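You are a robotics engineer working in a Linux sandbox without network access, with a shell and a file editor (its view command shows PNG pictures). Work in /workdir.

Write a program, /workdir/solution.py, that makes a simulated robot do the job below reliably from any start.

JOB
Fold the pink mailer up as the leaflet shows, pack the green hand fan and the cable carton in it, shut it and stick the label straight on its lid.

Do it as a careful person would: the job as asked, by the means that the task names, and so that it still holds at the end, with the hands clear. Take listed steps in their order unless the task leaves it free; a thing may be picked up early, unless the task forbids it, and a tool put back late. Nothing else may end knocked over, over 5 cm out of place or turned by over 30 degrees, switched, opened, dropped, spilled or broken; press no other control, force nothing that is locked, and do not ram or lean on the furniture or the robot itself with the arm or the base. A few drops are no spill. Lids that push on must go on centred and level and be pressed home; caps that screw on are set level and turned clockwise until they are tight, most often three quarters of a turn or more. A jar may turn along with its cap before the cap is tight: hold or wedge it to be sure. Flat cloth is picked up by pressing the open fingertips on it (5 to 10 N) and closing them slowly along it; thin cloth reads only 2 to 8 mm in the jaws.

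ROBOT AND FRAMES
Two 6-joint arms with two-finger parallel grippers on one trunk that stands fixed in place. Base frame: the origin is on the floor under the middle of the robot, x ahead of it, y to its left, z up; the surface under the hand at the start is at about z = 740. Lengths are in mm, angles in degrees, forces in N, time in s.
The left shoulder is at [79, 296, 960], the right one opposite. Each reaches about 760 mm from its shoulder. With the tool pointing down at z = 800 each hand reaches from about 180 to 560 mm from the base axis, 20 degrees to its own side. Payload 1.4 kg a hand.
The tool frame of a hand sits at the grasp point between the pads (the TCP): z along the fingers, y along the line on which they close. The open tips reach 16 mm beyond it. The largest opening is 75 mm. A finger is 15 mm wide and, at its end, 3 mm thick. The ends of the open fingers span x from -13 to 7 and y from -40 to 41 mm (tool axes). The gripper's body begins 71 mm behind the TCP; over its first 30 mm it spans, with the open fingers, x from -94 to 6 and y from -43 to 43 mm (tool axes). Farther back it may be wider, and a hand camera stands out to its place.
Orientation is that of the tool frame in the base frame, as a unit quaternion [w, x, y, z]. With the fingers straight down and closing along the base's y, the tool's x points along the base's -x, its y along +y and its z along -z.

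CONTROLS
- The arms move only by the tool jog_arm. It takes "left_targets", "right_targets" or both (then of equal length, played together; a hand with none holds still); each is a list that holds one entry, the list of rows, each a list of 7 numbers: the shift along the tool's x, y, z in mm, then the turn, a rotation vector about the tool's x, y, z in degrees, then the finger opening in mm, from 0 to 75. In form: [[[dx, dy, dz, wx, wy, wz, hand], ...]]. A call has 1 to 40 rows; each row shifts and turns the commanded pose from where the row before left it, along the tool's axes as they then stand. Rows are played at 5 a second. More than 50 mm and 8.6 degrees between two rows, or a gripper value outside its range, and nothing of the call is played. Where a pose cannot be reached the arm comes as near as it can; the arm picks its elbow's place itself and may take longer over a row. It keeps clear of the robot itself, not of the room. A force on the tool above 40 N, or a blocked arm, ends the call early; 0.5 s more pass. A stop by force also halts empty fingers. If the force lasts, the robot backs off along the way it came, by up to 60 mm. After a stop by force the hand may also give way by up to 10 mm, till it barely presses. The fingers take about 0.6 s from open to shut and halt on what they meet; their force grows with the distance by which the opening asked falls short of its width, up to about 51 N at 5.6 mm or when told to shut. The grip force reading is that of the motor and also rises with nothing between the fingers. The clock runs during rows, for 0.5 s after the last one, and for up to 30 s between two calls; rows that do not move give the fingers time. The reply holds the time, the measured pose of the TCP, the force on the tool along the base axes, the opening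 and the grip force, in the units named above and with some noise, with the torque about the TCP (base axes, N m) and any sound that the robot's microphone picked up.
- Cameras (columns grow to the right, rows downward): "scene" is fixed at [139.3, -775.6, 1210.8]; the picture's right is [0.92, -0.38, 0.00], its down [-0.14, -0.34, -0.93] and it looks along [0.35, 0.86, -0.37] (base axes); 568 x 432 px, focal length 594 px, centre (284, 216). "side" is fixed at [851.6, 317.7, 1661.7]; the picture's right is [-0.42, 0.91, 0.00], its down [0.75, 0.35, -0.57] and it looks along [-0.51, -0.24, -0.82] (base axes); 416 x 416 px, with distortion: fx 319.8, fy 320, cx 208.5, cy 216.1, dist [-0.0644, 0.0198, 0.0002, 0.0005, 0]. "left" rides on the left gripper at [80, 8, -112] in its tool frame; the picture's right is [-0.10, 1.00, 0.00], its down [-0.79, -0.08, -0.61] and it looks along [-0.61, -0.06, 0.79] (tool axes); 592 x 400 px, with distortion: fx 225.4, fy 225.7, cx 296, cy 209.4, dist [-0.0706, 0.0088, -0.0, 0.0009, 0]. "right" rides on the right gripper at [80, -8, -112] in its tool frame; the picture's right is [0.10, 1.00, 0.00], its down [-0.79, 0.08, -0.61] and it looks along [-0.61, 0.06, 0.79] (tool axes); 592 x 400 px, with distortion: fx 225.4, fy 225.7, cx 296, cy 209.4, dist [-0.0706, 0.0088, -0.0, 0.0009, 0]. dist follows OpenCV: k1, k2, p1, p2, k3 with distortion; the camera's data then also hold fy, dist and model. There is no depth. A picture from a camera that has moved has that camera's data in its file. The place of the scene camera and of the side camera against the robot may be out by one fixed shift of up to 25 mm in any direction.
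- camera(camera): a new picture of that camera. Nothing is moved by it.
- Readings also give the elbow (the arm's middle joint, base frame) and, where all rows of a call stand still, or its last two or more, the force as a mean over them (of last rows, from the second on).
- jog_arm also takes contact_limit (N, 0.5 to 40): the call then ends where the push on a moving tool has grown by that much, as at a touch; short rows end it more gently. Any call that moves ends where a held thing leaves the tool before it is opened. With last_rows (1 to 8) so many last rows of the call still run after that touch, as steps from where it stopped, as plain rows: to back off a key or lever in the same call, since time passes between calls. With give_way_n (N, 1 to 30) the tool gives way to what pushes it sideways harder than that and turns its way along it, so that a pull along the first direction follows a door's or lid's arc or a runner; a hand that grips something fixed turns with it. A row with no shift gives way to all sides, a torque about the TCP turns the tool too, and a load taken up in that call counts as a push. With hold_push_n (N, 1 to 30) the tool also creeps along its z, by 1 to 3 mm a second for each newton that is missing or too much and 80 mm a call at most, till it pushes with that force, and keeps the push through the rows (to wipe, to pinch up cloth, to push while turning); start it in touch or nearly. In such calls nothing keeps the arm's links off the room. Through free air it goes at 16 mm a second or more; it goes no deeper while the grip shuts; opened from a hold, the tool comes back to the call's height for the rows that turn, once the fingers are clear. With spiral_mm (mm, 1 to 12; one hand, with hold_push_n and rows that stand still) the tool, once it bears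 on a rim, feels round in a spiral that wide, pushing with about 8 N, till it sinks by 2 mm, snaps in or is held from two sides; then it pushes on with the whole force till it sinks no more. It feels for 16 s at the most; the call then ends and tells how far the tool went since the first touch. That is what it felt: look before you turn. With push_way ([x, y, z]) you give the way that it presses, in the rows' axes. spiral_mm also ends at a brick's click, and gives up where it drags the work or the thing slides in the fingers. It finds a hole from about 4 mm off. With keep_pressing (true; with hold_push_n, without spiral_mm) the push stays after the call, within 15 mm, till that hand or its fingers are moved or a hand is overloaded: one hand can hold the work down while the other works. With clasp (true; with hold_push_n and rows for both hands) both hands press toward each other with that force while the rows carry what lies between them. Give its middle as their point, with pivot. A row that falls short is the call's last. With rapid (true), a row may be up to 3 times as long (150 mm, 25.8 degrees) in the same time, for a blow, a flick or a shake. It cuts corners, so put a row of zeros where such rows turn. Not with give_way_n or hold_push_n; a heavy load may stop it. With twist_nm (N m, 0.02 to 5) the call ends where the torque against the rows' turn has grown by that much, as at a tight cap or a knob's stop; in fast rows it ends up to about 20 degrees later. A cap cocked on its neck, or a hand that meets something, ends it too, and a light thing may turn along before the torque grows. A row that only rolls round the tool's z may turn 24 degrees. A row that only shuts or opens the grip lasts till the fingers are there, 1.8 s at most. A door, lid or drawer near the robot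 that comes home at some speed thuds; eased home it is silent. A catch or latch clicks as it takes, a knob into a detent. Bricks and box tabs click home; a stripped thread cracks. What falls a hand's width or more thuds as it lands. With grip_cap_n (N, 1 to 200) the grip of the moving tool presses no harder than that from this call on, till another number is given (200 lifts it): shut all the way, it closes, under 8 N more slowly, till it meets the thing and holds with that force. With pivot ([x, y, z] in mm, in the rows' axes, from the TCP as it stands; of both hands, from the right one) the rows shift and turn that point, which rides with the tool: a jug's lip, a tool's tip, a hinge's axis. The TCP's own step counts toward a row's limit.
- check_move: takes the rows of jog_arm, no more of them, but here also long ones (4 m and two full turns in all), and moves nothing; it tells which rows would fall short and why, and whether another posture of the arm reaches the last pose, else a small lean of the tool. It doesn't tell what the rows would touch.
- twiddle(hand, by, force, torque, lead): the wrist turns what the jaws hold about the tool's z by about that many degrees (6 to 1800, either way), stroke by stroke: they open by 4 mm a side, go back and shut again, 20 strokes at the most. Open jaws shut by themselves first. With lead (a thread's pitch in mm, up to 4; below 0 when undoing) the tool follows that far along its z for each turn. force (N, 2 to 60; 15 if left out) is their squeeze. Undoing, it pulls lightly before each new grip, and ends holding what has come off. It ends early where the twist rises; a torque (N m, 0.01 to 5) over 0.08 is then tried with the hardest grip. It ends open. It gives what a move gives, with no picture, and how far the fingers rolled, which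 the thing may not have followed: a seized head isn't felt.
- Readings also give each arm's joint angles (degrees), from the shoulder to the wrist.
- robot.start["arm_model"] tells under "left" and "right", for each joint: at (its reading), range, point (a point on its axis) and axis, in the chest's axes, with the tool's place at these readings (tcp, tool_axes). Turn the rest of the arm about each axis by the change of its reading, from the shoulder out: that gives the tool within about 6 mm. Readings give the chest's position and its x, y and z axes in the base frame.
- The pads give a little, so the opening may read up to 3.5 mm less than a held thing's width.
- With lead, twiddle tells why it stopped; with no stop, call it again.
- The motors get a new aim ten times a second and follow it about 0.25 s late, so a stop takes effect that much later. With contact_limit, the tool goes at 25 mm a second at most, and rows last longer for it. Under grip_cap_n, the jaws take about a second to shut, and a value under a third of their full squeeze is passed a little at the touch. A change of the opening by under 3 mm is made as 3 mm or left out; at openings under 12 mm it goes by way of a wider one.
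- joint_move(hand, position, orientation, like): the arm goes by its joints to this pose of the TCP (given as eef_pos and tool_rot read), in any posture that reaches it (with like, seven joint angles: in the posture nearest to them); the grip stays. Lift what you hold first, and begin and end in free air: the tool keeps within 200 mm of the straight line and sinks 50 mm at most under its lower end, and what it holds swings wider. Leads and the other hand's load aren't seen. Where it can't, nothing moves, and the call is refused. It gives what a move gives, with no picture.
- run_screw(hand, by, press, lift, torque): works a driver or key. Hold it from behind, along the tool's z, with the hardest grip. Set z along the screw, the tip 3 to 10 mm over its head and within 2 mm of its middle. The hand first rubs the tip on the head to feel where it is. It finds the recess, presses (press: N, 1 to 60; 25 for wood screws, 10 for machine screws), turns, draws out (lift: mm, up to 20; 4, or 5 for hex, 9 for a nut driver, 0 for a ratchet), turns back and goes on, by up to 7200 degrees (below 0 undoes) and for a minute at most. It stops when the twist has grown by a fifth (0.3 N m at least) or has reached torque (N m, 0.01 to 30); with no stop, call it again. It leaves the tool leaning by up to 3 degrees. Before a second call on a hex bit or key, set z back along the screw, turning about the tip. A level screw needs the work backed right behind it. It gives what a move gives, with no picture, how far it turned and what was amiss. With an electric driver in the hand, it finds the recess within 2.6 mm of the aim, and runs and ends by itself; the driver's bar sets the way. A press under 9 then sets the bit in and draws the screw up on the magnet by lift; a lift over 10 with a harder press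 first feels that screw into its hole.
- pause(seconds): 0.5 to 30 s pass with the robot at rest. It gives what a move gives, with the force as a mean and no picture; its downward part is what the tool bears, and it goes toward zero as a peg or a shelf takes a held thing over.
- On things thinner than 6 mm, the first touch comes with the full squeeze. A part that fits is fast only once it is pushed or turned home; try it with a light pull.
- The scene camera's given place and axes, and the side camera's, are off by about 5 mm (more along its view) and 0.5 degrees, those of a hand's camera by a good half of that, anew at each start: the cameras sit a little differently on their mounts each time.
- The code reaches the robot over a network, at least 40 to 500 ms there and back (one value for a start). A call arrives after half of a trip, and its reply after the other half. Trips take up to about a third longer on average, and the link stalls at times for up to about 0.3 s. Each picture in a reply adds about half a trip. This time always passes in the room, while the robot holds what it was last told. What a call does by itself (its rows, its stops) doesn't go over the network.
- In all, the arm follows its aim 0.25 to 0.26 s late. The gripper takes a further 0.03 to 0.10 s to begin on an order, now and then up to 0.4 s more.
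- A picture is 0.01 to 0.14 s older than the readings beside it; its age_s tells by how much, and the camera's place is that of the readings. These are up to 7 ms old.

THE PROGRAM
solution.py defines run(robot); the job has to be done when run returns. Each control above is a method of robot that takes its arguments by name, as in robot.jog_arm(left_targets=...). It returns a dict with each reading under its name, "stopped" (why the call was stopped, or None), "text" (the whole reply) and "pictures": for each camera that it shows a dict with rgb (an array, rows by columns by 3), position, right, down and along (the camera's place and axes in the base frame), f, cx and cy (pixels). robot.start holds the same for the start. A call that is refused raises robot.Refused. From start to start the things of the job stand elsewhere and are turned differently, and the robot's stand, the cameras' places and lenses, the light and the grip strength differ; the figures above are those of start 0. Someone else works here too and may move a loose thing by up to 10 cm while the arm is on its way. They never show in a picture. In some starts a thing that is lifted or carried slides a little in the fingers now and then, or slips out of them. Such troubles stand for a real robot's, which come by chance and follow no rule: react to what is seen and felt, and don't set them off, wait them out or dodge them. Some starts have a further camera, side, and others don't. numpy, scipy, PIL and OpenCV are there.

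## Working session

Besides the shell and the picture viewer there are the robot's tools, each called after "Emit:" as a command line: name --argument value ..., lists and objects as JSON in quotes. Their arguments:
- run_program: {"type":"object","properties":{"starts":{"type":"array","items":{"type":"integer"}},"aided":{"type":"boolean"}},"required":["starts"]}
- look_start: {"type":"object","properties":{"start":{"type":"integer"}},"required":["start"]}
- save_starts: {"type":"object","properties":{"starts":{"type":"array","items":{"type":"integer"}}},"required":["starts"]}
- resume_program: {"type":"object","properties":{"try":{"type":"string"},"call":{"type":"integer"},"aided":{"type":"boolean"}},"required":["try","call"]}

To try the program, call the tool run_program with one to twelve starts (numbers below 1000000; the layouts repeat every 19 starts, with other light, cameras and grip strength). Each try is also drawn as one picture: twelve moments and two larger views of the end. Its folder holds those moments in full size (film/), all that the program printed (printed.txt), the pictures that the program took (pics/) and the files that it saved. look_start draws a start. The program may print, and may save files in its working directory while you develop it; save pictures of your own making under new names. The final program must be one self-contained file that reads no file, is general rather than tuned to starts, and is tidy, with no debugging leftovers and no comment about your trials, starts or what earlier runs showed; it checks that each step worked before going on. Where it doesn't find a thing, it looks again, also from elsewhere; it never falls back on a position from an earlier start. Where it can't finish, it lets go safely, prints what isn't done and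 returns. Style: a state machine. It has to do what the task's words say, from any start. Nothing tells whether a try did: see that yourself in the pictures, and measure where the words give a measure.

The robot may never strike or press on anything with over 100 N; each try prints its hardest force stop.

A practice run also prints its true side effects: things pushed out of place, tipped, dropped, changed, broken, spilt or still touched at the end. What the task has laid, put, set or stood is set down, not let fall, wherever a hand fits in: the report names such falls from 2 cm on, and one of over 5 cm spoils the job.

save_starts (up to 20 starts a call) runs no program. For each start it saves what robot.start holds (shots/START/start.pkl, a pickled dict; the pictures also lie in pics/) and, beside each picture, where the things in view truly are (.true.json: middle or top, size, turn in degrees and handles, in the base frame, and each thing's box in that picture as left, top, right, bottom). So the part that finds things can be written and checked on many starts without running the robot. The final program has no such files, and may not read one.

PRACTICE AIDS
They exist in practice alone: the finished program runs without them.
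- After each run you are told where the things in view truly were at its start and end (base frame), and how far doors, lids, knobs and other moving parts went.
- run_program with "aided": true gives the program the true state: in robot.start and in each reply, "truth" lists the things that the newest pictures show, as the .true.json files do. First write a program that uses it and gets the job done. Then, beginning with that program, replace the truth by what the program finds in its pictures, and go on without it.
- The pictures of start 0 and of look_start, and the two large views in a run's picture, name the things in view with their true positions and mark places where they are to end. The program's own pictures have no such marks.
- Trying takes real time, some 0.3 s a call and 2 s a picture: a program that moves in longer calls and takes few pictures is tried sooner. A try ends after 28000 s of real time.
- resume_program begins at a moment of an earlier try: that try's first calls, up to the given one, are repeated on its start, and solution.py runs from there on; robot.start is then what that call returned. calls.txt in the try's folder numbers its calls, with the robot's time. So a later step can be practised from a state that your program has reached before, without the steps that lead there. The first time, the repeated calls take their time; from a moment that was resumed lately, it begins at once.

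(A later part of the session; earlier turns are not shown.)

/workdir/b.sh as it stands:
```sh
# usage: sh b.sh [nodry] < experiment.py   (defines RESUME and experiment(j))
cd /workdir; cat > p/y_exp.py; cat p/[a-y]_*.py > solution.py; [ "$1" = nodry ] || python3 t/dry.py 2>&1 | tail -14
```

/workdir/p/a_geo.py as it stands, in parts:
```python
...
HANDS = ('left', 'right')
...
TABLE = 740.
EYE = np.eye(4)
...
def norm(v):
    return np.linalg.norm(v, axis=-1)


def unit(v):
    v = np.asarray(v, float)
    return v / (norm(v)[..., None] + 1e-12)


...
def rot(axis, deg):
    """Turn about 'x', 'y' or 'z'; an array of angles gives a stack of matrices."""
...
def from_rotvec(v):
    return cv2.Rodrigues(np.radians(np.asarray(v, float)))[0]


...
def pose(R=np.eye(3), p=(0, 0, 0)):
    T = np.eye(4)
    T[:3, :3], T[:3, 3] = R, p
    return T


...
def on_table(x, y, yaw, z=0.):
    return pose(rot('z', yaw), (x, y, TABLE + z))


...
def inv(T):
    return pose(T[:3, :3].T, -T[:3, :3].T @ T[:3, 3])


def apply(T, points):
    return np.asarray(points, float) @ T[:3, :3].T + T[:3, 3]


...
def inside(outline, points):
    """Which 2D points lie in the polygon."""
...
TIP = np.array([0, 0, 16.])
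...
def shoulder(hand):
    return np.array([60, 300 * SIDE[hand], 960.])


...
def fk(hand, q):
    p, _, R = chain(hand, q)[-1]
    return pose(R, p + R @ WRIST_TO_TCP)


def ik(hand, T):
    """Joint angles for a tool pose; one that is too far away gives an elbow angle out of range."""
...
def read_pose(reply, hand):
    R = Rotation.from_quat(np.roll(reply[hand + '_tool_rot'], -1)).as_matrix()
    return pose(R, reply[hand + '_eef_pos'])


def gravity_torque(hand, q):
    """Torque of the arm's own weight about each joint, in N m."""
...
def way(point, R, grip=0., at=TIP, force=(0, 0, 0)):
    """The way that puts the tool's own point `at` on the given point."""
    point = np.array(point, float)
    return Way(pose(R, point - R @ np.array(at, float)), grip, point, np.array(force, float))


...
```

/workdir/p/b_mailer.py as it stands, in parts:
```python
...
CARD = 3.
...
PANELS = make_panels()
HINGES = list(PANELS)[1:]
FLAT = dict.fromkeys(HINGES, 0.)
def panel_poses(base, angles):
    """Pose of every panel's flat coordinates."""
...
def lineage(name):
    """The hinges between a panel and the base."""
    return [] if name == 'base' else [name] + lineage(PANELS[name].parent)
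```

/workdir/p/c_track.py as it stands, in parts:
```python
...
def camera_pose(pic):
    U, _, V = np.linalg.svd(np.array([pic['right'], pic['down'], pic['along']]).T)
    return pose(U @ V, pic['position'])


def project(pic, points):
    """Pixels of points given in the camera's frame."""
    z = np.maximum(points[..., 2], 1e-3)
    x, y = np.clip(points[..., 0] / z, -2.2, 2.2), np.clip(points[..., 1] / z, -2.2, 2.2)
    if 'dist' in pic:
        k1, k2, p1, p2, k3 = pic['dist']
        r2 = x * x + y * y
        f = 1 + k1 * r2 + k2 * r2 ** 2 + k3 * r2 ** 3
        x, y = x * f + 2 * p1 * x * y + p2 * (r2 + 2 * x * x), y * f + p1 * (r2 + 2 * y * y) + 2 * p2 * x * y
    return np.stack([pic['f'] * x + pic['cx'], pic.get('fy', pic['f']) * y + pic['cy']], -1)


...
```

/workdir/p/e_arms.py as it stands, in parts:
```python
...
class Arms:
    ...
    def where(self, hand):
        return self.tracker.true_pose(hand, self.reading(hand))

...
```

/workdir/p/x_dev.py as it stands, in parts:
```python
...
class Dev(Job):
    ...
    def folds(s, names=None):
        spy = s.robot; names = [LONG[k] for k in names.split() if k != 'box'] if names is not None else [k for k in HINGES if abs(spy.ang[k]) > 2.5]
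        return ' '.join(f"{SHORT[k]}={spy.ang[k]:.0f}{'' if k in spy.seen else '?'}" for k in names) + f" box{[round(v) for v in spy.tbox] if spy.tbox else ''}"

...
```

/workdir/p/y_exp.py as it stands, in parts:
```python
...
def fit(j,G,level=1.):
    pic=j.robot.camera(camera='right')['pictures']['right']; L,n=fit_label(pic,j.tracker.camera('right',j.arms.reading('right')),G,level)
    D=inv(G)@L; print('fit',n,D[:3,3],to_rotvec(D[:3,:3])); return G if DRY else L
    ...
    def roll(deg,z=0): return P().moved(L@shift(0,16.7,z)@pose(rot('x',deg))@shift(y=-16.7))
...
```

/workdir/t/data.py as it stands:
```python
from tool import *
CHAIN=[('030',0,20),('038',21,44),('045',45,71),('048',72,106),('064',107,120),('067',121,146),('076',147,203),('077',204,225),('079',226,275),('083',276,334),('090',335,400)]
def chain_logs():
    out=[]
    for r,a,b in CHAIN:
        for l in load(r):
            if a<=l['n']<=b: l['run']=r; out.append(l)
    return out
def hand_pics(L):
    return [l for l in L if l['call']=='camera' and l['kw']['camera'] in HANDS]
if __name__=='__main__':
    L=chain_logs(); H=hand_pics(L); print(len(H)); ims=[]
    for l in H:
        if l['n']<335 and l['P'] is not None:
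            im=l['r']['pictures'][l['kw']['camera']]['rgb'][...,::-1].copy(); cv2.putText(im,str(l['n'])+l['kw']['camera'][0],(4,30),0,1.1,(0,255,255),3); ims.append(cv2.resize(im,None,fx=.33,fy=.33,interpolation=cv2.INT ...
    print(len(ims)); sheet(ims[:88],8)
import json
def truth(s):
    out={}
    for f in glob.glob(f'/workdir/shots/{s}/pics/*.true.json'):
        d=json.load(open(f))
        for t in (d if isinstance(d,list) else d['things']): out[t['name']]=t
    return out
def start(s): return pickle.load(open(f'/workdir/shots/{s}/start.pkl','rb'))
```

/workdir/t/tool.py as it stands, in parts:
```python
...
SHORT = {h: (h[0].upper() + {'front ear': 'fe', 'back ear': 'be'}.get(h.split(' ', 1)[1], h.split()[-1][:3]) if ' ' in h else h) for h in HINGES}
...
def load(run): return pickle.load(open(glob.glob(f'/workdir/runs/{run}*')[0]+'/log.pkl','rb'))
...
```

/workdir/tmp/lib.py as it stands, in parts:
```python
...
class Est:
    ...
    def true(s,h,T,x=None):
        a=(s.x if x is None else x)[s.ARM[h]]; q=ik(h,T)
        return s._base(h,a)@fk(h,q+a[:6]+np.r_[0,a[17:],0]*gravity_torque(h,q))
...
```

```bash
cd /workdir/t && python3 - <<'E'
from data import *
def samp(pic,P):
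    px=project(pic,apply(inv(camera_pose(pic)),P)); h,w=pic['rgb'].shape[:2]; ok=(px[:,0]>3)&(px[:,0]<w-3)&(px[:,1]>3)&(px[:,1]<h-3); px=px[ok].astype(int)
    return pic['rgb'][px[:,1],px[:,0]].astype(float)
rng=np.random.default_rng(0)
for s in range(19):
    st=start(s); t=truth(s); out=[]
    for cam in ('left','right','scene'):
        pic=st['pictures'][cam]; rgb=cv2.blur(pic['rgb'],(3,3)).reshape(-1,3).astype(float); r,g,b=rgb.T
        pink=rgb[(r-g>25)&(b>g-12)]; tab=rgb[(g>1.35*r)&(g>b)&(g>40)&(b>r+6)]
        q=lambda v:'%.2f-%.2f'%tuple(np.percentile(v,[2,98]))
        fan=np.zeros((0,3))
        for f in glob.glob(f'/workdir/shots/{s}/pics/*{cam}.true.json'):
            d=json.load(open(f))
            for th in (d if isinstance(d,list) else d['things']):
                if th['name']=='green hand fan' and 'box' in th:
                    l,tp,rr,bb=th['box']; c=cv2.blur(pic['rgb'],(3,3))[max(tp,0):bb,max(l,0):rr].reshape(-1,3).astype(float); c=c[(c[:,1]>c[:,0]*1.1)&(c[:,1]>c[:,2]*1.1)]
                    if len(c)>50: fan=c[c[:,1]>np.percentile(c[:,1],90)]
        out.append(f"{cam[0]} P{np.median(pink,0).astype(int)} T{np.median(tab,0).astype(int)} F{np.median(fan,0).astype(int) if len(fan) else ''}")
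    print(s,' | '.join(out))
E
```

```text
0 l P[187 138 152] T[38 79 71] F[126 183 142] | r P[217 163 181] T[ 53 104  97] F[146 213 169] | s P[196 144 154] T[42 82 72] F[136 190 146]
1 l P[152 105 108] T[30 59 49] F[107 147 106] | r P[172 120 124] T[42 76 65] F[122 167 123] | s P[194 138 138] T[47 81 68] F[152 198 146]
2 l P[239 171 169] T[47 91 73] F[149 208 146] | r P[244 182 185] T[ 68 121 103] F[126 179 130] | s P[233 171 173] T[ 54 106  88] F[162 214 165]
3 l P[205 149 160] T[48 91 81] F[165 216 175] | r P[183 135 151] T[48 92 85] F[127 180 145] | s P[191 143 149] T[43 85 75] F[128 175 136]
4 l P[254 179 177] T[54 94 77] F[158 209 148] | r P[233 167 167] T[ 59 105  87] F[104 143 102] | s P[231 162 159] T[44 79 64] F[144 191 135]
5 l P[209 149 147] T[42 81 65] F[139 192 135] | r P[185 133 131] T[42 84 68] F[120 168 118] | s P[182 129 128] T[44 81 66] F[127 166 122]
6 l P[254 221 231] T[ 69 135 117] F[165 221 184] | r P[254 204 210] T[ 69 129 110] F[194 252 200] | s P[248 187 189] T[ 55 107  88] F[178 237 177]
7 l P[231 169 164] T[55 98 78] F[125 169 120] | r P[247 183 179] T[ 55 107  85] F[166 228 161] | s P[197 143 139] T[43 82 65] F[141 189 135]
8 l P[222 156 157] T[45 88 72] F[152 208 149] | r P[241 169 167] T[ 67 119  97] F[164 223 158] | s P[196 140 141] T[48 81 67] F[156 202 151]
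9 l P[247 180 185] T[47 94 79] F[161 228 167] | r P[200 139 140] T[45 86 70] F | s P[195 138 138] T[39 80 65] F[132 182 130]
10 l P[218 151 147] T[42 79 63] F[142 192 132] | r P[217 157 155] T[ 51 102  83] F[114 159 114] | s P[228 170 171] T[ 50 103  84] F[143 200 148]
11 l P[219 157 152] T[40 82 64] F[127 179 124] | r P[171 121 117] T[41 79 62] F[101 141  99] | s P[202 145 141] T[47 95 74] F[123 163 121]
12 l P[245 195 203] T[ 61 115  99] F[170 245 184] | r P[203 156 164] T[ 50 102  88] F[ 86 127  93] | s P[238 186 187] T[ 58 107  91] F[187 247 195]
13 l P[215 145 143] T[41 78 62] F[141 185 129] | r P[178 122 122] T[34 68 55] F[102 132  96] | s P[208 148 144] T[50 90 72] F[144 195 138]
14 l P[226 163 167] T[42 87 72] F[149 207 151] | r P[145 101 100] T[34 65 51] F | s P[225 154 151] T[48 90 72] F[139 178 130]
15 l P[209 155 155] T[46 92 74] F[172 229 172] | r P[233 179 190] T[ 60 120 104] F[170 246 188] | s P[219 167 171] T[ 60 114  98] F[165 227 173]
16 l P[235 181 183] T[ 59 106  89] F[197 247 196] | r P[226 169 170] T[51 97 80] F[169 222 166] | s P[247 185 188] T[ 67 114  97] F[203 253 200]
17 l P[200 133 127] T[36 71 55] F[116 152 104] | r P[199 137 133] T[46 82 65] F | s P[204 139 132] T[42 74 57] F[127 165 114]
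18 l P[254 185 187] T[ 57 110  91] F[200 255 194] | r P[231 161 163] T[ 56 105  87] F[174 225 166] | s P[235 164 165] T[ 61 104  86] F[177 229 171]
```

```bash
cd /workdir && cp -r p tmp/p_ctx9 && rm p/c_track.py && cat > p/c0_see.py <<'E'

# ---------------------------------------------------------------- pictures

TABLE_COLOUR = np.array([46., 90, 74])


class View:
    """A picture sorted by colour, with the readings of the hand that took it."""

    def __init__(self, name, pic, reply):
        self.name, self.pic = name, pic
        self.reading = read_pose(reply, name) if name in HANDS else None
        self.width = reply.get(name + '_width')
        rgb = pic['rgb'].astype(np.float32)
        self.pinkness, self.light = rgb[..., 0] - rgb[..., 1], rgb.mean(2)
        smooth = cv2.blur(rgb, (3, 3))
        r, g, b = smooth.transpose(2, 0, 1)
        self.redness = (r - g) / (r + g + 20)
        self.pink = (self.redness > .055) & (b > .86 * g)
        green = (g > 1.35 * r) & (g > b) & (b > 1.2 * r) & (g > 35)
        if green.mean() > .02:
            r, g, b = (smooth * TABLE_COLOUR / np.median(smooth[green], 0)).transpose(2, 0, 1)
        green = (g > 1.17 * r + 2) & ~self.pink
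        self.fan = green & (g > 1.17 * b) & (b < 1.2 * r) & (g > 55)
        self.teal = green & (b > .94 * g) & (b < 1.15 * g) & (g > 1.6 * r) & (g > 60)
        self.table = green & (b < .94 * g) & ~self.fan
        self.white = (np.minimum(r, b) > 105) & ~green & ~self.pink
        self.dim = ~(green | self.pink | self.white)

    def evidence(self, thing):
        """How much each pixel speaks for the thing or against it; what may be the robot does neither."""
        own = {'mailer': self.pink, 'fan': self.fan, 'carton': self.white | self.teal, 'label': self.white}[thing]
        return np.where(own, 1, np.where(self.dim, 0, -1)).astype(np.float32)


def camera_pose(pic):
    U, _, V = np.linalg.svd(np.array([pic['right'], pic['down'], pic['along']]).T)
    return pose(U @ V, pic['position'])


def project(pic, points):
    """Pixels of points given in the camera's frame."""
    z = np.maximum(points[..., 2], 1e-3)
    x, y = np.clip(points[..., 0] / z, -2.2, 2.2), np.clip(points[..., 1] / z, -2.2, 2.2)
    if 'dist' in pic:
        k1, k2, p1, p2, k3 = pic['dist']
        r2 = x * x + y * y
        f = 1 + k1 * r2 + k2 * r2 ** 2 + k3 * r2 ** 3
        x, y = x * f + 2 * p1 * x * y + p2 * (r2 + 2 * x * x), y * f + p1 * (r2 + 2 * y * y) + 2 * p2 * x * y
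    return np.stack([pic['f'] * x + pic['cx'], pic.get('fy', pic['f']) * y + pic['cy']], -1)


def at_pixels(image, pixels, outside=0.):
    return map_coordinates(image.astype(np.float32, copy=False), [pixels[..., 1], pixels[..., 0]], order=1, cval=outside)


def silhouette(pic, shapes, convex=False):
    """Mask of polygons, or of the hulls of point sets, given in the camera's frame."""
    mask = np.zeros(pic['rgb'].shape[:2], np.uint8)
    corners = np.int32(project(pic, np.vstack(shapes)) * 8)
    for shape, outline in zip(shapes, np.split(corners, np.cumsum([len(s) for s in shapes]))):
        if shape[:, 2].max() > 10:
            cv2.fillPoly(mask, [cv2.convexHull(outline) if convex else outline], 1, shift=3)
    return mask


def overlap(evidence, mask):
    return cv2.mean(evidence, mask)[0] * cv2.countNonZero(mask)


def climb(score, x, steps, halvings):
    """Pattern search for the greatest score."""
    x, steps = np.array(x, float), np.array(steps, float)
    best = score(x)
    for _ in range(halvings):
        better = True
        while better:
            better = False
            for step in np.vstack([np.diag(steps), -np.diag(steps)]):
                value = score(x + step)
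                if value > best:
                    x, best, better = x + step, value, True
        steps /= 2
    return x, best


def edge_search(image, pixels, normals, radius):
    """Strongest fall of the image along each normal: its place and its size."""
    steps = np.arange(-radius - 3, radius + 3.1, .25)
    values = at_pixels(image, pixels[:, None] + steps[None, :, None] * normals[:, None], np.nan)
    fall = np.nan_to_num(values[:, :-8] - values[:, 8:])
    best = (fall * (1 - .3 * np.abs(steps[4:-4]) / radius))[:, 8:-8].argmax(1) + 8
    rows = np.arange(len(best))
    near = best[:, None] + np.arange(-5, 6)
    weight = np.maximum(fall[rows[:, None], near] - .4 * fall[rows, best][:, None], 0) + 1e-9
    offset = (steps[4:-4][near] * weight).sum(1) / weight.sum(1)
    return pixels + offset[:, None] * normals, fall[rows, best]


def image_normals(pic, points, tangents, outward=None):
    """Pixels of points on edges, and the edges' normals in the picture."""
    pixels = project(pic, points)
    normals = unit((project(pic, points + tangents) - pixels)[:, ::-1] * [1, -1])
    if outward is not None:
        normals *= np.sign(((project(pic, points + outward) - pixels) * normals).sum(1))[:, None]
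    return pixels, normals


# ---------------------------------------------------------------- maps of the table

CELL = 4.
GRID = np.stack(np.meshgrid(np.arange(-100, 1100, CELL), np.arange(-760, 760, CELL), indexing='ij'), -1)


def cells_of(points):
    return np.clip(np.rint((points[..., :2] - GRID[0, 0]) / CELL).astype(int), 0, np.array(GRID.shape[:2]) - 1)


def from_above(pic, camera, image, height):
    """What an image shows of a level plane, and how well each cell is seen."""
    points = apply(inv(camera), np.dstack([GRID, np.full(GRID.shape[:2], TABLE + height)]))
    pixels = project(pic, points).astype(np.float32)
    maps = [cv2.remap(m.astype(np.float32), pixels[..., 0], pixels[..., 1], cv2.INTER_LINEAR)
            for m in (image, np.ones_like(image))]
    sharpness = pic['f'] ** 2 * (camera[2, 3] - TABLE - height) / norm(points) ** 3
    return maps[0], maps[1] * np.minimum(sharpness, 1) * (points[..., 2] > 30)


def match_shape(votes, outlines, yaws, ring=0.):
    """x, y and yaw where the outlines gather the most votes and a ring about them the fewest; and their share."""
    half = int((max(norm(o).max() for o in outlines) + ring) / CELL) + 2
    found = []
    for yaw in yaws:
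        shape = np.zeros((2 * half + 1,) * 2, np.uint8)
        for outline in outlines:
            corners = (outline @ rot('z', yaw)[:2, :2].T)[:, ::-1] / CELL + half
            cv2.fillPoly(shape, [np.int32(corners * 16)], 1, shift=4)
        away = cv2.distanceTransform(1 - shape, cv2.DIST_L2, 3) * CELL
        around = (away > ring / 2) & (away < ring)
        kernel = shape / shape.sum() - around / max(around.sum(), 1)
        match = cv2.filter2D(votes.astype(np.float32), -1, kernel, borderType=cv2.BORDER_CONSTANT)
        i = np.unravel_index(match.argmax(), match.shape)
        found.append((match[i], *GRID[i], yaw))
    return np.array(max(found)[1:]), max(found)[0]
E
cat > p/c1_track.py <<'E'

# ---------------------------------------------------------------- tracking

def outline_samples():
    """Points along every panel's outline: place, outward normal, panel number, whether on a fold."""
    samples = []
    for number, (name, panel) in enumerate(PANELS.items()):
        edges = np.roll(panel.outline, -1, 0) - panel.outline
        sense = np.sign((panel.outline[:, 0] * edges[:, 1] - panel.outline[:, 1] * edges[:, 0]).sum())
        for k, (corner, edge) in enumerate(zip(panel.outline, edges)):
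            length = norm(edge)
            if length > 6 and not (name.endswith('inner') and k in (3, 7)):
                normal = [*unit([edge[1], -edge[0]]) * sense, 0]
                samples += [([*corner + t * edge, CARD / 2], normal, number, k in panel.folds)
                            for t in np.linspace(3 / length, 1 - 3 / length, max(1, int(length / 4.5)))]
    return [np.array(column) for column in zip(*samples)]


def dense(outline, z):
    """A polygon with corners every 25 mm, so that it can bend in a picture."""
    sides = [np.linspace(a, b, int(norm(b - a) / 25) + 1, endpoint=False) for a, b in zip(outline, np.roll(outline, -1, 0))]
    return np.insert(np.vstack(sides), 2, z, 1)


EDGE_POINTS, EDGE_NORMALS, EDGE_PANELS, EDGE_IS_FOLD = outline_samples()
PANEL_SHAPES = [dense(panel.outline, CARD / 2) for panel in PANELS.values()]
MOVED_BY = {hinge: np.array([hinge in lineage(name) for name in PANELS]) for hinge in HINGES}
FINGER_OUTLINE = np.array([[-45.1, 0, -41.2], [-10.3, 0, 10.1], [6.8, 0, 13.2], [6.8, 2.25, 13.2],
                           [7.2, 6.65, -13.7], [7.8, 23.1, -55]])


def finger_samples(width):
    """Points and tangents on the fingers' outline as the hand camera sees it."""
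    points, tangents = [], []
    for s in (1, -1):
        for k, parts in ((0, np.linspace(.35, .9, 6 * (width > 20))), (2, [.5, .5]),
                         (3, np.linspace(.12, .85, 7)), (4, np.linspace(.08, .85, 12))):
            edge = FINGER_OUTLINE[k + 1] - FINGER_OUTLINE[k]
            points += [(FINGER_OUTLINE[k] + t * edge + [0, width / 2, 0]) * [1, s, 1] for t in parts]
            tangents += [unit(edge) * [s, 1, s]] * len(parts)
    return np.array(points), np.array(tangents)


def twist(A, B):
    D = B @ inv(A)
    return np.r_[cv2.Rodrigues(D[:3, :3])[0].ravel(), D[:3, 3]]


def wrenches(pic, camera, points, normals):
    """How a twist of the points moves their pixels along the normals."""
    pixels = project(pic, apply(inv(camera), points))
    g = np.stack([((project(pic, apply(inv(camera), points + .1 * e)) - pixels) * normals).sum(1) / .1
                  for e in np.eye(3)], 1)
    return np.c_[np.cross(points, g), g]


def mailer_mask(pic, camera, poses):
    to_camera = inv(camera)
    return silhouette(pic, [apply(to_camera @ T, shape) for T, shape in zip(poses.values(), PANEL_SHAPES)])


def hidden(eye, points, poses):
    """Which points lie behind a panel."""
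    behind = np.zeros(len(points), bool)
    for name, T in poses.items():
        a, b = apply(inv(T), eye), apply(inv(T), points)
        t = (a[2] - CARD / 2) / (a[2] - b[:, 2] + 1e-9)
        crossing = (t > 0) & ((1 - t) * norm(b - a) > 4)
        behind[crossing] |= inside(PANELS[name].outline, (a + t[:, None] * (b - a))[crossing, :2])
    return behind


def mailer_edges(view, camera, poses, radius):
    """The edges of the pink faces that should show: their samples, points, normals and misses; and how many were due."""
    T = np.array(list(poses.values()))[EDGE_PANELS]
    points = np.einsum('nij,nj->ni', T[:, :3, :3], EDGE_POINTS) + T[:, :3, 3]
    outward, up = np.einsum('nij,nj->ni', T[:, :3, :3], EDGE_NORMALS), T[:, :3, 2]
    sight = unit(camera[:3, 3] - points)
    facing = (sight * up).sum(1)
    points += up * np.sign(facing)[:, None] * CARD / 2
    seen, R = apply(inv(camera), points), camera[:3, :3]
    pixels, normals = image_normals(view.pic, seen, np.cross(outward, up) @ R, outward @ R)
    shown = (seen[:, 2] > 20) & (np.abs(facing) > .12) & (at_pixels(view.dim, pixels - 4 * normals, 1) < .5)
    shown[shown] = ~hidden(camera[:3, 3], (points - 2 * outward)[shown], poses)
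    cut_width = CARD * (sight * outward).sum(1) * view.pic['f'] / norm(seen) * ~EDGE_IS_FOLD
    beyond = pixels + normals * (3 + np.maximum(cut_width, 0))[:, None]
    outermost = at_pixels(mailer_mask(view.pic, camera, poses), beyond, 1) < .5
    due = shown & outermost & (at_pixels(view.dim, beyond + normals, 1) < .5)
    found, fall = edge_search(view.pinkness, pixels, normals, radius)
    before, after = (at_pixels(view.redness, found + d * normals) for d in (-2.5, 2))
    clear = (at_pixels(view.dim, found + 3.5 * normals, 1) < .5) & (after < .04)
    cut = (cut_width > 1.5) & (radius < 6) & (after < .75 * before)
    good = shown & (fall > 14) & (before > .06) & np.where(outermost, clear, cut)
    misses = ((pixels - found) * normals).sum(1)
    agreeing = (due & good & (np.abs(misses) < 2.5)).sum()
    return good, points[good], normals[good], misses[good], (agreeing, due.sum())


def finger_edges(view, mount, radius):
    """Points, normals and misses of the fingers' outline, where it shows against the mailer."""
    points, tangents = finger_samples(view.width)
    pixels, normals = image_normals(view.pic, apply(inv(mount), points), tangents @ mount[:3, :3])
    found, fall = edge_search(-view.light, pixels, normals, min(radius, 8))
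    good = (fall > 30) & (at_pixels(view.pinkness, found + 2.5 * normals) > 18)
    return points[good], normals[good], ((pixels - found) * normals).sum(1)[good]


class Tracker:
    """A Kalman filter over the errors of the arms and the cameras, the mailer's pose and its folds."""
    ERRORS = {'left': slice(0, 21), 'right': slice(21, 42), 'scene': slice(42, 48), 'side': slice(48, 54)}
    BOX = slice(54, 57)
    FOLDS = slice(57, 57 + len(HINGES))

    def __init__(self, start):
        self.x = np.zeros(self.FOLDS.stop)
        spread = np.full(len(self.x), 1e-3)
        for name, part in self.ERRORS.items():
            if name in HANDS:
                self.x[part][17:] = .04, .1, .6, 1.05
                spread[part] = (1.5, 1.5, 1.5, 3, 3, 2.5,  # joint offsets
                                .25, .25, .25, 2, 2, 4,  # camera mount
                                8, 8, 4, .7, .7,  # shift and tilt of the arm's foot
                                .04, .06, .25, .3)  # sag per N m
            else:
                spread[part] = .5, .5, .5, 14, 14, 14
        self.P = np.diag(spread ** 2)
        self.mounts = {h: inv(read_pose(start, h)) @ camera_pose(start['pictures'][h]) for h in HANDS}

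    def index(self, hinge):
        return self.FOLDS.start + HINGES.index(hinge)

    def loosen(self, i, spread, value):
        self.P[i, :] = self.P[:, i] = 0
        self.x[i], self.P[i, i] = value, spread ** 2

    def place(self, place, spread):
        for i, value in enumerate(place):
            self.loosen(self.BOX.start + i, spread / (4 if i == 2 else 1), value)

    def expect(self, hinge, angle, spread=6.):
        self.loosen(self.index(hinge), spread, angle)

    def doubt(self, hinge):
        return self.P[self.index(hinge), self.index(hinge)] ** .5

    def drift(self):
        """The mailer may have slid a little, and what stands off the table may have given way."""
        spread = np.zeros(len(self.x))
        spread[self.BOX] = 2.5, 2.5, .8
        for name, T in panel_poses(EYE, self.angles()).items():
            if name != 'base':
                spread[self.index(name)] = 1.5 if apply(T, dense(PANELS[name].outline, 0))[:, 2].max() > 5 else .15
        self.P += np.diag(spread ** 2)

    def box(self, x=None):
        return on_table(*(self.x if x is None else x)[self.BOX])

    def angles(self, x=None):
        return dict(zip(HINGES, (self.x if x is None else x)[self.FOLDS]))

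    def poses(self, x=None):
        return panel_poses(self.box(x), self.angles(x))

    @staticmethod
    def foot(hand, errors):
        R = from_rotvec([*errors[15:17], 0])
        return pose(R, shoulder(hand) - R @ shoulder(hand) + errors[12:15])

    def true_pose(self, hand, reading, x=None):
        errors = (self.x if x is None else x)[self.ERRORS[hand]]
        q = ik(hand, reading)
        return self.foot(hand, errors) @ fk(hand, q + errors[:6] + np.r_[0, errors[17:], 0] * gravity_torque(hand, q))

    def command(self, hand, T):
        """The reading at which the tool is truly at T."""
        errors = self.x[self.ERRORS[hand]]
        q = ik(hand, inv(self.foot(hand, errors)) @ T) - errors[:6]
        sag = np.r_[0, errors[17:], 0]
        return fk(hand, q - sag * gravity_torque(hand, q - sag * gravity_torque(hand, q)))

    def mount(self, hand, x):
        errors = x[self.ERRORS[hand]]
        return self.mounts[hand] @ pose(from_rotvec(errors[6:9]), errors[9:12])

    def camera(self, view, x=None, jitter=np.zeros(6)):
        x = self.x if x is None else x
        if view.name in HANDS:
            T, mount = self.true_pose(view.name, view.reading, x), self.mount(view.name, x)
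        else:
            T, mount, jitter = camera_pose(view.pic), EYE, jitter + x[self.ERRORS[view.name]]
        return pose(from_rotvec(jitter[:3]) @ T[:3, :3], T[:3, 3] + jitter[3:]) @ mount

    def scorer(self, views):
        """A function that tells, in square mm or so, how well a state's silhouettes cover the pink."""
        sights = [(v.pic, self.camera(v), v.evidence('mailer')) for v in views]
        scales = [(min(norm(C[:3, 3] - self.box()[:3, 3]) / pic['f'], 1.5)) ** 2 for pic, C, _ in sights]

        def score(x):
            poses = self.poses(x)
            return sum(s * overlap(e, mailer_mask(pic, C, poses)) for s, (pic, C, e) in zip(scales, sights))
        return score

    def scan(self, views, hinge):
        """Try all angles of a fold, in case it is far from where it was expected."""
        score, i = self.scorer(views), self.index(hinge)
        turns = np.arange(-15, 136, 3.) - self.x[i]
        scores = [score(self.x + turn * (np.arange(len(self.x)) == i)) - 8 * abs(turn) for turn in [0, *turns]]
        turn = [0, *turns][np.argmax(scores)]
        if abs(turn) > 4:
            self.expect(hinge, self.x[i] + turn)

    def search(self, views):
        """Find the mailer again, wherever it has slid."""
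        score = self.scorer(views)

        def placed(place):
            return score(np.r_[self.x[:self.BOX.start], place, self.x[self.FOLDS]])
        seeds = [self.x[self.BOX] + [x, y, 0] for x in range(-120, 121, 40) for y in range(-120, 121, 40)]
        best = sorted(seeds, key=placed)[-2:]
        self.place(max((climb(placed, seed, (20, 20, 8), 4) for seed in best), key=lambda found: found[1])[0], 10)

    def update(self, view, radii=(12, 8, 5, 3, 3)):
        """Fit the state to a picture's edges, unless too few of those that should show agree with the fit."""
        n = len(self.x)
        information = np.zeros((n + 6, n + 6))
        information[:n, :n] = np.linalg.inv(self.P)
        information[n:, n:] = np.diag(np.array([.12, .12, .12, .7, .7, .5]) ** -2)
        prior = z = np.r_[self.x, np.zeros(6)]

        def camera(z):
            return self.camera(view, z, z[n:])

        def twists(f, indices):
            J, T = np.zeros((6, n + 6)), f(z)
            for i in indices:
                J[:, i] = twist(T, f(z + .01 * (np.arange(n + 6) == i))) / .01
            return J

        own = np.arange(n)[self.ERRORS[view.name]]
        by_camera = twists(camera, np.r_[own, n:n + 6])
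        for radius in radii:
            poses = self.poses(z)
            good, points, normals, misses, (agreeing, due) = mailer_edges(view, camera(z), poses, radius)
            W = wrenches(view.pic, camera(z), points, normals)
            J = W @ (twists(self.box, np.arange(n)[self.BOX]) - by_camera)
            for hinge in HINGES:
                axis = poses[hinge][:3, :3] @ PANELS[hinge].axis
                turn = np.radians(np.r_[axis, np.cross(apply(poses[hinge], PANELS[hinge].hinge), axis)])
                J[:, self.index(hinge)] = W @ turn * MOVED_BY[hinge][EDGE_PANELS[good]]
            sigma = max(1., radius / 4) * (1 + EDGE_IS_FOLD[good])
            if view.name in HANDS:
                mount = self.mount(view.name, z)
                points, normals, off = finger_edges(view, mount, radius)
                by_mount = twists(lambda z: self.mount(view.name, z), own[6:12])
                J = np.r_[J, -wrenches(view.pic, mount, points, normals) @ by_mount]
                misses, sigma = np.r_[misses, off], np.r_[sigma, np.full(len(off), max(.6, radius / 4))]
            step = np.zeros(n + 6)
            for _ in range(4):
                weight = 1 / (sigma ** 2 + (misses + J @ step) ** 2)
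                hessian = J.T @ (J * weight[:, None]) + information
                step = -np.linalg.solve(hessian, J.T @ (misses * weight) + information @ (z - prior))
            z = z + step
        self.fit = agreeing, due  # dev
        if due > 15 and agreeing < .6 * due:
            return False
        self.x, self.P = z[:n], np.linalg.inv(hessian)[:n, :n]
        return True
E
sed -n 1,12p t/tool.py | cut -c1-220; sed -i 's/\[a-y\]_\*.py/[a-y]*_*.py/' b.sh
```

```text
import glob,pickle,sys,os
for _f in sorted(glob.glob('/workdir/p/[a-w]_*.py')): exec(compile(open(_f).read(),_f,'exec'))
from scipy.spatial import cKDTree, ConvexHull
np.set_printoptions(suppress=True, precision=1, linewidth=200)
SHORT = {h: (h[0].upper() + {'front ear': 'fe', 'back ear': 'be'}.get(h.split(' ', 1)[1], h.split()[-1][:3]) if ' ' in h else h) for h in HINGES}
LONG = {v: k for k, v in SHORT.items()}
def A(base=FLAT,**kw):
    a=dict(base)
    for k,v in kw.items():
        for n in HINGES:
            if SHORT[n]==k or SHORT[n][1:]==k and ' ' in n: a[n]=v
    return a
```

```bash
cd /workdir/t && sed -i 's/\[a-w\]_\*.py/[a-w]*_*.py/' tool.py && cat > o11.py <<'E'
from data import *
import time
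L=chain_logs(); st=start(2); t=Tracker(st); rng=np.random.default_rng(int(sys.argv[1]) if len(sys.argv)>1 else 0)
def over(v,t):
    im=v.pic['rgb'][...,::-1].copy(); C=t.camera(v); good,P,N,m,_=mailer_edges(v,C,t.poses(),3)
    cs,_=cv2.findContours(mailer_mask(v.pic,C,t.poses()),cv2.RETR_LIST,cv2.CHAIN_APPROX_NONE); cv2.drawContours(im,cs,-1,(255,0,0),1)
    for p,e in zip(project(v.pic,apply(inv(C),P)),m): cv2.circle(im,tuple(np.int32(p)),2,(0,255,255) if abs(e)<1.5 else (0,0,255),-1)
    return im
views=[View(k,p,st) for k,p in st['pictures'].items()]
votes=0;W=0
for v in views:
    e,w=from_above(v.pic,t.camera(v),v.evidence('mailer'),3); votes=votes+e*w; W=W+w
pl,q=match_shape(votes/(W+.05),[p.outline for p in PANELS.values()],np.arange(-45,46,3),30); print(pl,q)
t.place(pl,30)
for v in views:
    if v.name in HANDS:
        t0=t.x.copy(); print(v.name,t.update(v,(24,16,12,8,5,3,3)),t.fit,t.x[t.BOX])
last=dict(FLAT); ims={}
for a,b in zip(L,L[1:]+[L[-1]]):
    if a['call']!='camera' or a['kw']['camera'] not in HANDS or a['n']>334: continue
    nxt=[l for l in L if l['n']>a['n'] and not(l['call']=='camera' and l['kw']['camera'] not in HANDS)][0]
    if np.allclose(nxt['x'],a['x']): continue
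    h=a['kw']['camera']; v=View(h,a['r']['pictures'][h],a['arms']); ang=nxt['ang']; t0=time.time()
    t.drift(); ch=[k for k in HINGES if abs(ang[k]-last[k])>8]
    for k in ch: t.expect(k,ang[k]+rng.normal(0,4)); last[k]=ang[k]
    tb=np.array(nxt['tbox'])[[0,1,3]]
    if 'ptb' in globals() and norm(tb[:2]-ptb[:2])>9: t.place(t.x[t.BOX]+tb-ptb+rng.normal(0,3,3)*[1,1,.3],6)
    ptb=tb
    for k in ch: t.scan([v],k)
    ok=t.update(v); A_=t.angles()
    tip=lambda T:apply(T,TIP); old=Tracker(st)
    print(a['n'],h[0],'ok' if ok else 'LOST',t.fit,'box',(t.x[t.BOX]-tb).round(1),' '.join(f"{SHORT[k]}{A_[k]-ang[k]:+.0f}({t.doubt(k):.0f})" for k in HINGES if abs(A_[k]-ang[k])>3 and k in a['seen']|nxt['seen']),'%.1fs'%(time.time()-t0))
    im=over(v,t); cv2.putText(im,str(a['n']),(4,30),0,1,(0,255,255),2); ims[a['n']]=im
pickle.dump(ims,open('/workdir/tmp/ims.pkl','wb'))
E
python3 o11.py | sed 's/np.int64//g'
```

```text
[316.   4.  -3.] 1.3594072
right True ((337), (342)) [304.   -5.7   0.6]
left True ((262), (263)) [309.5  -4.2  -0.5]
2 l ok ((268), (296)) box [-9.1  7.   1.4]  0.1s
4 r ok ((267), (282)) box [-16.1   3.8   0.4]  0.1s
6 l ok ((203), (242)) box [-15.6   3.    0.2]  0.1s
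8 r ok ((209), (231)) box [-17.5   2.2   0.5]  0.1s
10 l ok ((250), (284)) box [-17.6   1.9   0.3]  0.1s
12 r ok ((239), (268)) box [-17.9   2.7   0.4]  0.1s
14 l ok ((256), (280)) box [-16.2   4.1   0.4]  0.1s
16 r ok ((255), (263)) box [-23.3  -4.9   0. ]  0.1s
19 l ok ((237), (273)) box [-14.3  11.4   1. ]  0.1s
20 r ok ((265), (273)) box [-8.4 11.7  0.1]  0.1s
34 l ok ((117), (141)) box [-9.   9.7  0.5]  0.1s
38 l ok ((126), (145)) box [-7.5 10.1  0.1]  0.1s
40 l ok ((122), (145)) box [-8.4  8.6  1.1]  0.1s
44 l ok ((119), (150)) box [-6.4  9.1  1. ]  0.1s
49 l ok ((136), (163)) box [-9.  10.1  0.9] Lwin-9(0) 0.1s
58 l ok ((127), (157)) box [-11.3  10.5   0.3]  0.1s
64 l ok ((135), (165)) box [-11.2   8.9   0. ] Lwin-8(1) 0.1s
71 l ok ((109), (156)) box [-11.3   8.3   0.2] Lwin+3(1) 0.1s
76 l LOST ((11), (51)) box [-11.2   1.3  -0. ] back-92(6) lid-5(2) Lwin+4(2) 0.1s
83 l ok ((74), (90)) box [-12.6   7.4   0.9] Rbe-3(1) 0.2s
87 l ok ((90), (96)) box [-12.8   7.4   0.6] Rbe-3(2) 0.1s
90 r ok ((92), (94)) box [-10.   10.3   1.1]  0.1s
95 l ok ((93), (98)) box [-12.1   9.9   0.9]  0.1s
96 r ok ((105), (112)) box [-11.4  10.9   1.2]  0.1s
100 l ok ((126), (147)) box [-15.2   8.7   1.9] front-104(1) 0.1s
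106 l ok ((137), (173)) box [-11.    7.2   0.8] Lfe+8(3) Rfe+6(1) 0.1s
112 r ok ((163), (191)) box [-10.7  13.5   0.8] Lfe+8(3) 0.1s
118 r ok ((168), (191)) box [-10.6  11.6   0.7] Lfe+8(4) 0.1s
122 r ok ((119), (138)) box [-11.3  12.5   0.9] Lfe+8(4) Rbe-48(0) 0.1s
128 r ok ((268), (279)) box [-10.1  11.7   0.6] Lfe+8(4) Rbe-22(6) 0.1s
133 r ok ((80), (94)) box [-8.7 13.7  0.9] front-5(2) Lfe+8(4) Rbe-22(6) 0.1s
135 r ok ((210), (226)) box [-10.   13.1   0.6] front-5(2) back-14(0) Lfe+8(5) 0.1s
138 r LOST ((71), (243)) box [-10.   13.1   0.6] front-5(3) back-14(2) Lfe+8(5) 0.1s
140 r ok ((139), (158)) box [-11.7  12.5   1.1] front-4(0) Lfe+8(5) 0.1s
146 r ok ((200), (214)) box [-11.2  11.5   0.9] front-3(0) Lfe+8(5) Rtop+7(1) Rinn-7(1) 0.1s
163 r ok ((140), (158)) box [-10.1  12.1   0.6] Lfe+8(6) Rbe-8(1) 0.2s
171 l ok ((168), (192)) box [-11.3   8.4   0.7] lid+6(1) Lwin+44(1) Rbe-8(2) 0.1s
176 l ok ((150), (171)) box [-11.    8.    0.8] Rbe-8(2) 0.1s
178 l ok ((123), (154)) box [-13.1   8.6   1.1] Rbe-8(3) 0.1s
181 l ok ((127), (156)) box [-10.5   9.6   1.2] Rbe-8(3) 0.1s
183 l ok ((68), (91)) box [-10.7   9.    0.9] Lbe-173(0) Rbe-8(3) Rtop-3(5) 0.2s
186 l ok ((172), (216)) box [-11.1   9.5   1. ] Lfe+4(2) Rbe-8(4) Rtop-3(6) 0.2s
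190 l ok ((110), (121)) box [-12.2  10.5   0.7] Lfe+4(3) Rbe-8(4) Rtop-3(6) 0.1s
196 l ok ((128), (148)) box [-11.5   9.9   0.9] Rbe+5(6) Rtop-3(6) 0.2s
213 l ok ((143), (160)) box [-12.   10.4  -0.2] Lbe-5(1) Lout+47(6) Linn+8(6) Rbe+6(6) Rtop-3(6) 0.3s
219 l ok ((185), (211)) box [-11.2   9.5   1.2] Lbe-6(1) Lout+47(6) Linn+8(6) Rbe+6(6) Rout-8(2) Rtop-5(6) 0.1s
221 r ok ((205), (254)) box [-11.9  11.9   1.1] Lfe-7(2) Lbe-7(2) Lout+42(3) Linn+8(6) Rtop-14(5) Rinn-3(8) 0.1s
253 r ok ((49), (78)) box [-9.3 11.9  0.2] front-6(2) Lfe-7(2) Lbe-7(2) Lout+41(4) Linn+8(7) Rwin-77(1) Rtop-14(5) Rinn-4(8) 0.1s
261 r ok ((139), (169)) box [-10.1  11.5   1. ] Lfe-7(3) Lbe-11(2) Lout+41(4) Linn+8(7) Rtop-14(5) Rinn-4(8) 0.1s
267 l ok ((67), (80)) box [-14.    9.9   1. ] front-3(1) back-3(2) lid+3(2) Lbe-5(1) Lwin-79(6) Lout+42(4) Linn+9(5) Rbe+5(7) Rtop-14(5) Rinn-4(8) 0.1s
275 l ok ((159), (183)) box [-11.5  11.    0.6] Lbe-4(1) Lout+43(4) Linn+10(5) Rbe+5(7) Rtop-18(5) Rinn-4(8) 0.1s
279 r ok ((178), (214)) box [-9.7 12.2  0.9] lid+3(1) Lout+32(3) Linn+9(6) Rbe+5(7) Rtop-19(5) Rinn-5(8) 0.1s
282 l ok ((198), (220)) box [-10.2  10.2   0.2] Linn+10(6) Rtop-22(5) Rinn-5(9) 0.1s
288 l ok ((80), (98)) box [-11.   10.4   0.3] Rbe+6(8) Rout-3(1) Rtop-27(5) Rinn-6(9) 0.1s
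325 l ok ((206), (213)) box [-9.8  9.7  0.8] lid+4(3) tuck-6(2) Lfe-4(2) Linn+10(6) Rtop-26(5) Rinn-6(9) 0.2s
328 l ok ((175), (184)) box [-10.8  12.2   1.1] lid+5(3) tuck-7(2) Lout+39(3) Linn+15(5) Rtop-26(5) 0.1s
330 r ok ((147), (153)) box [-11.3  11.1   1.1] Lout+38(3) Linn+16(5) Rtop-27(4) 0.1s
```

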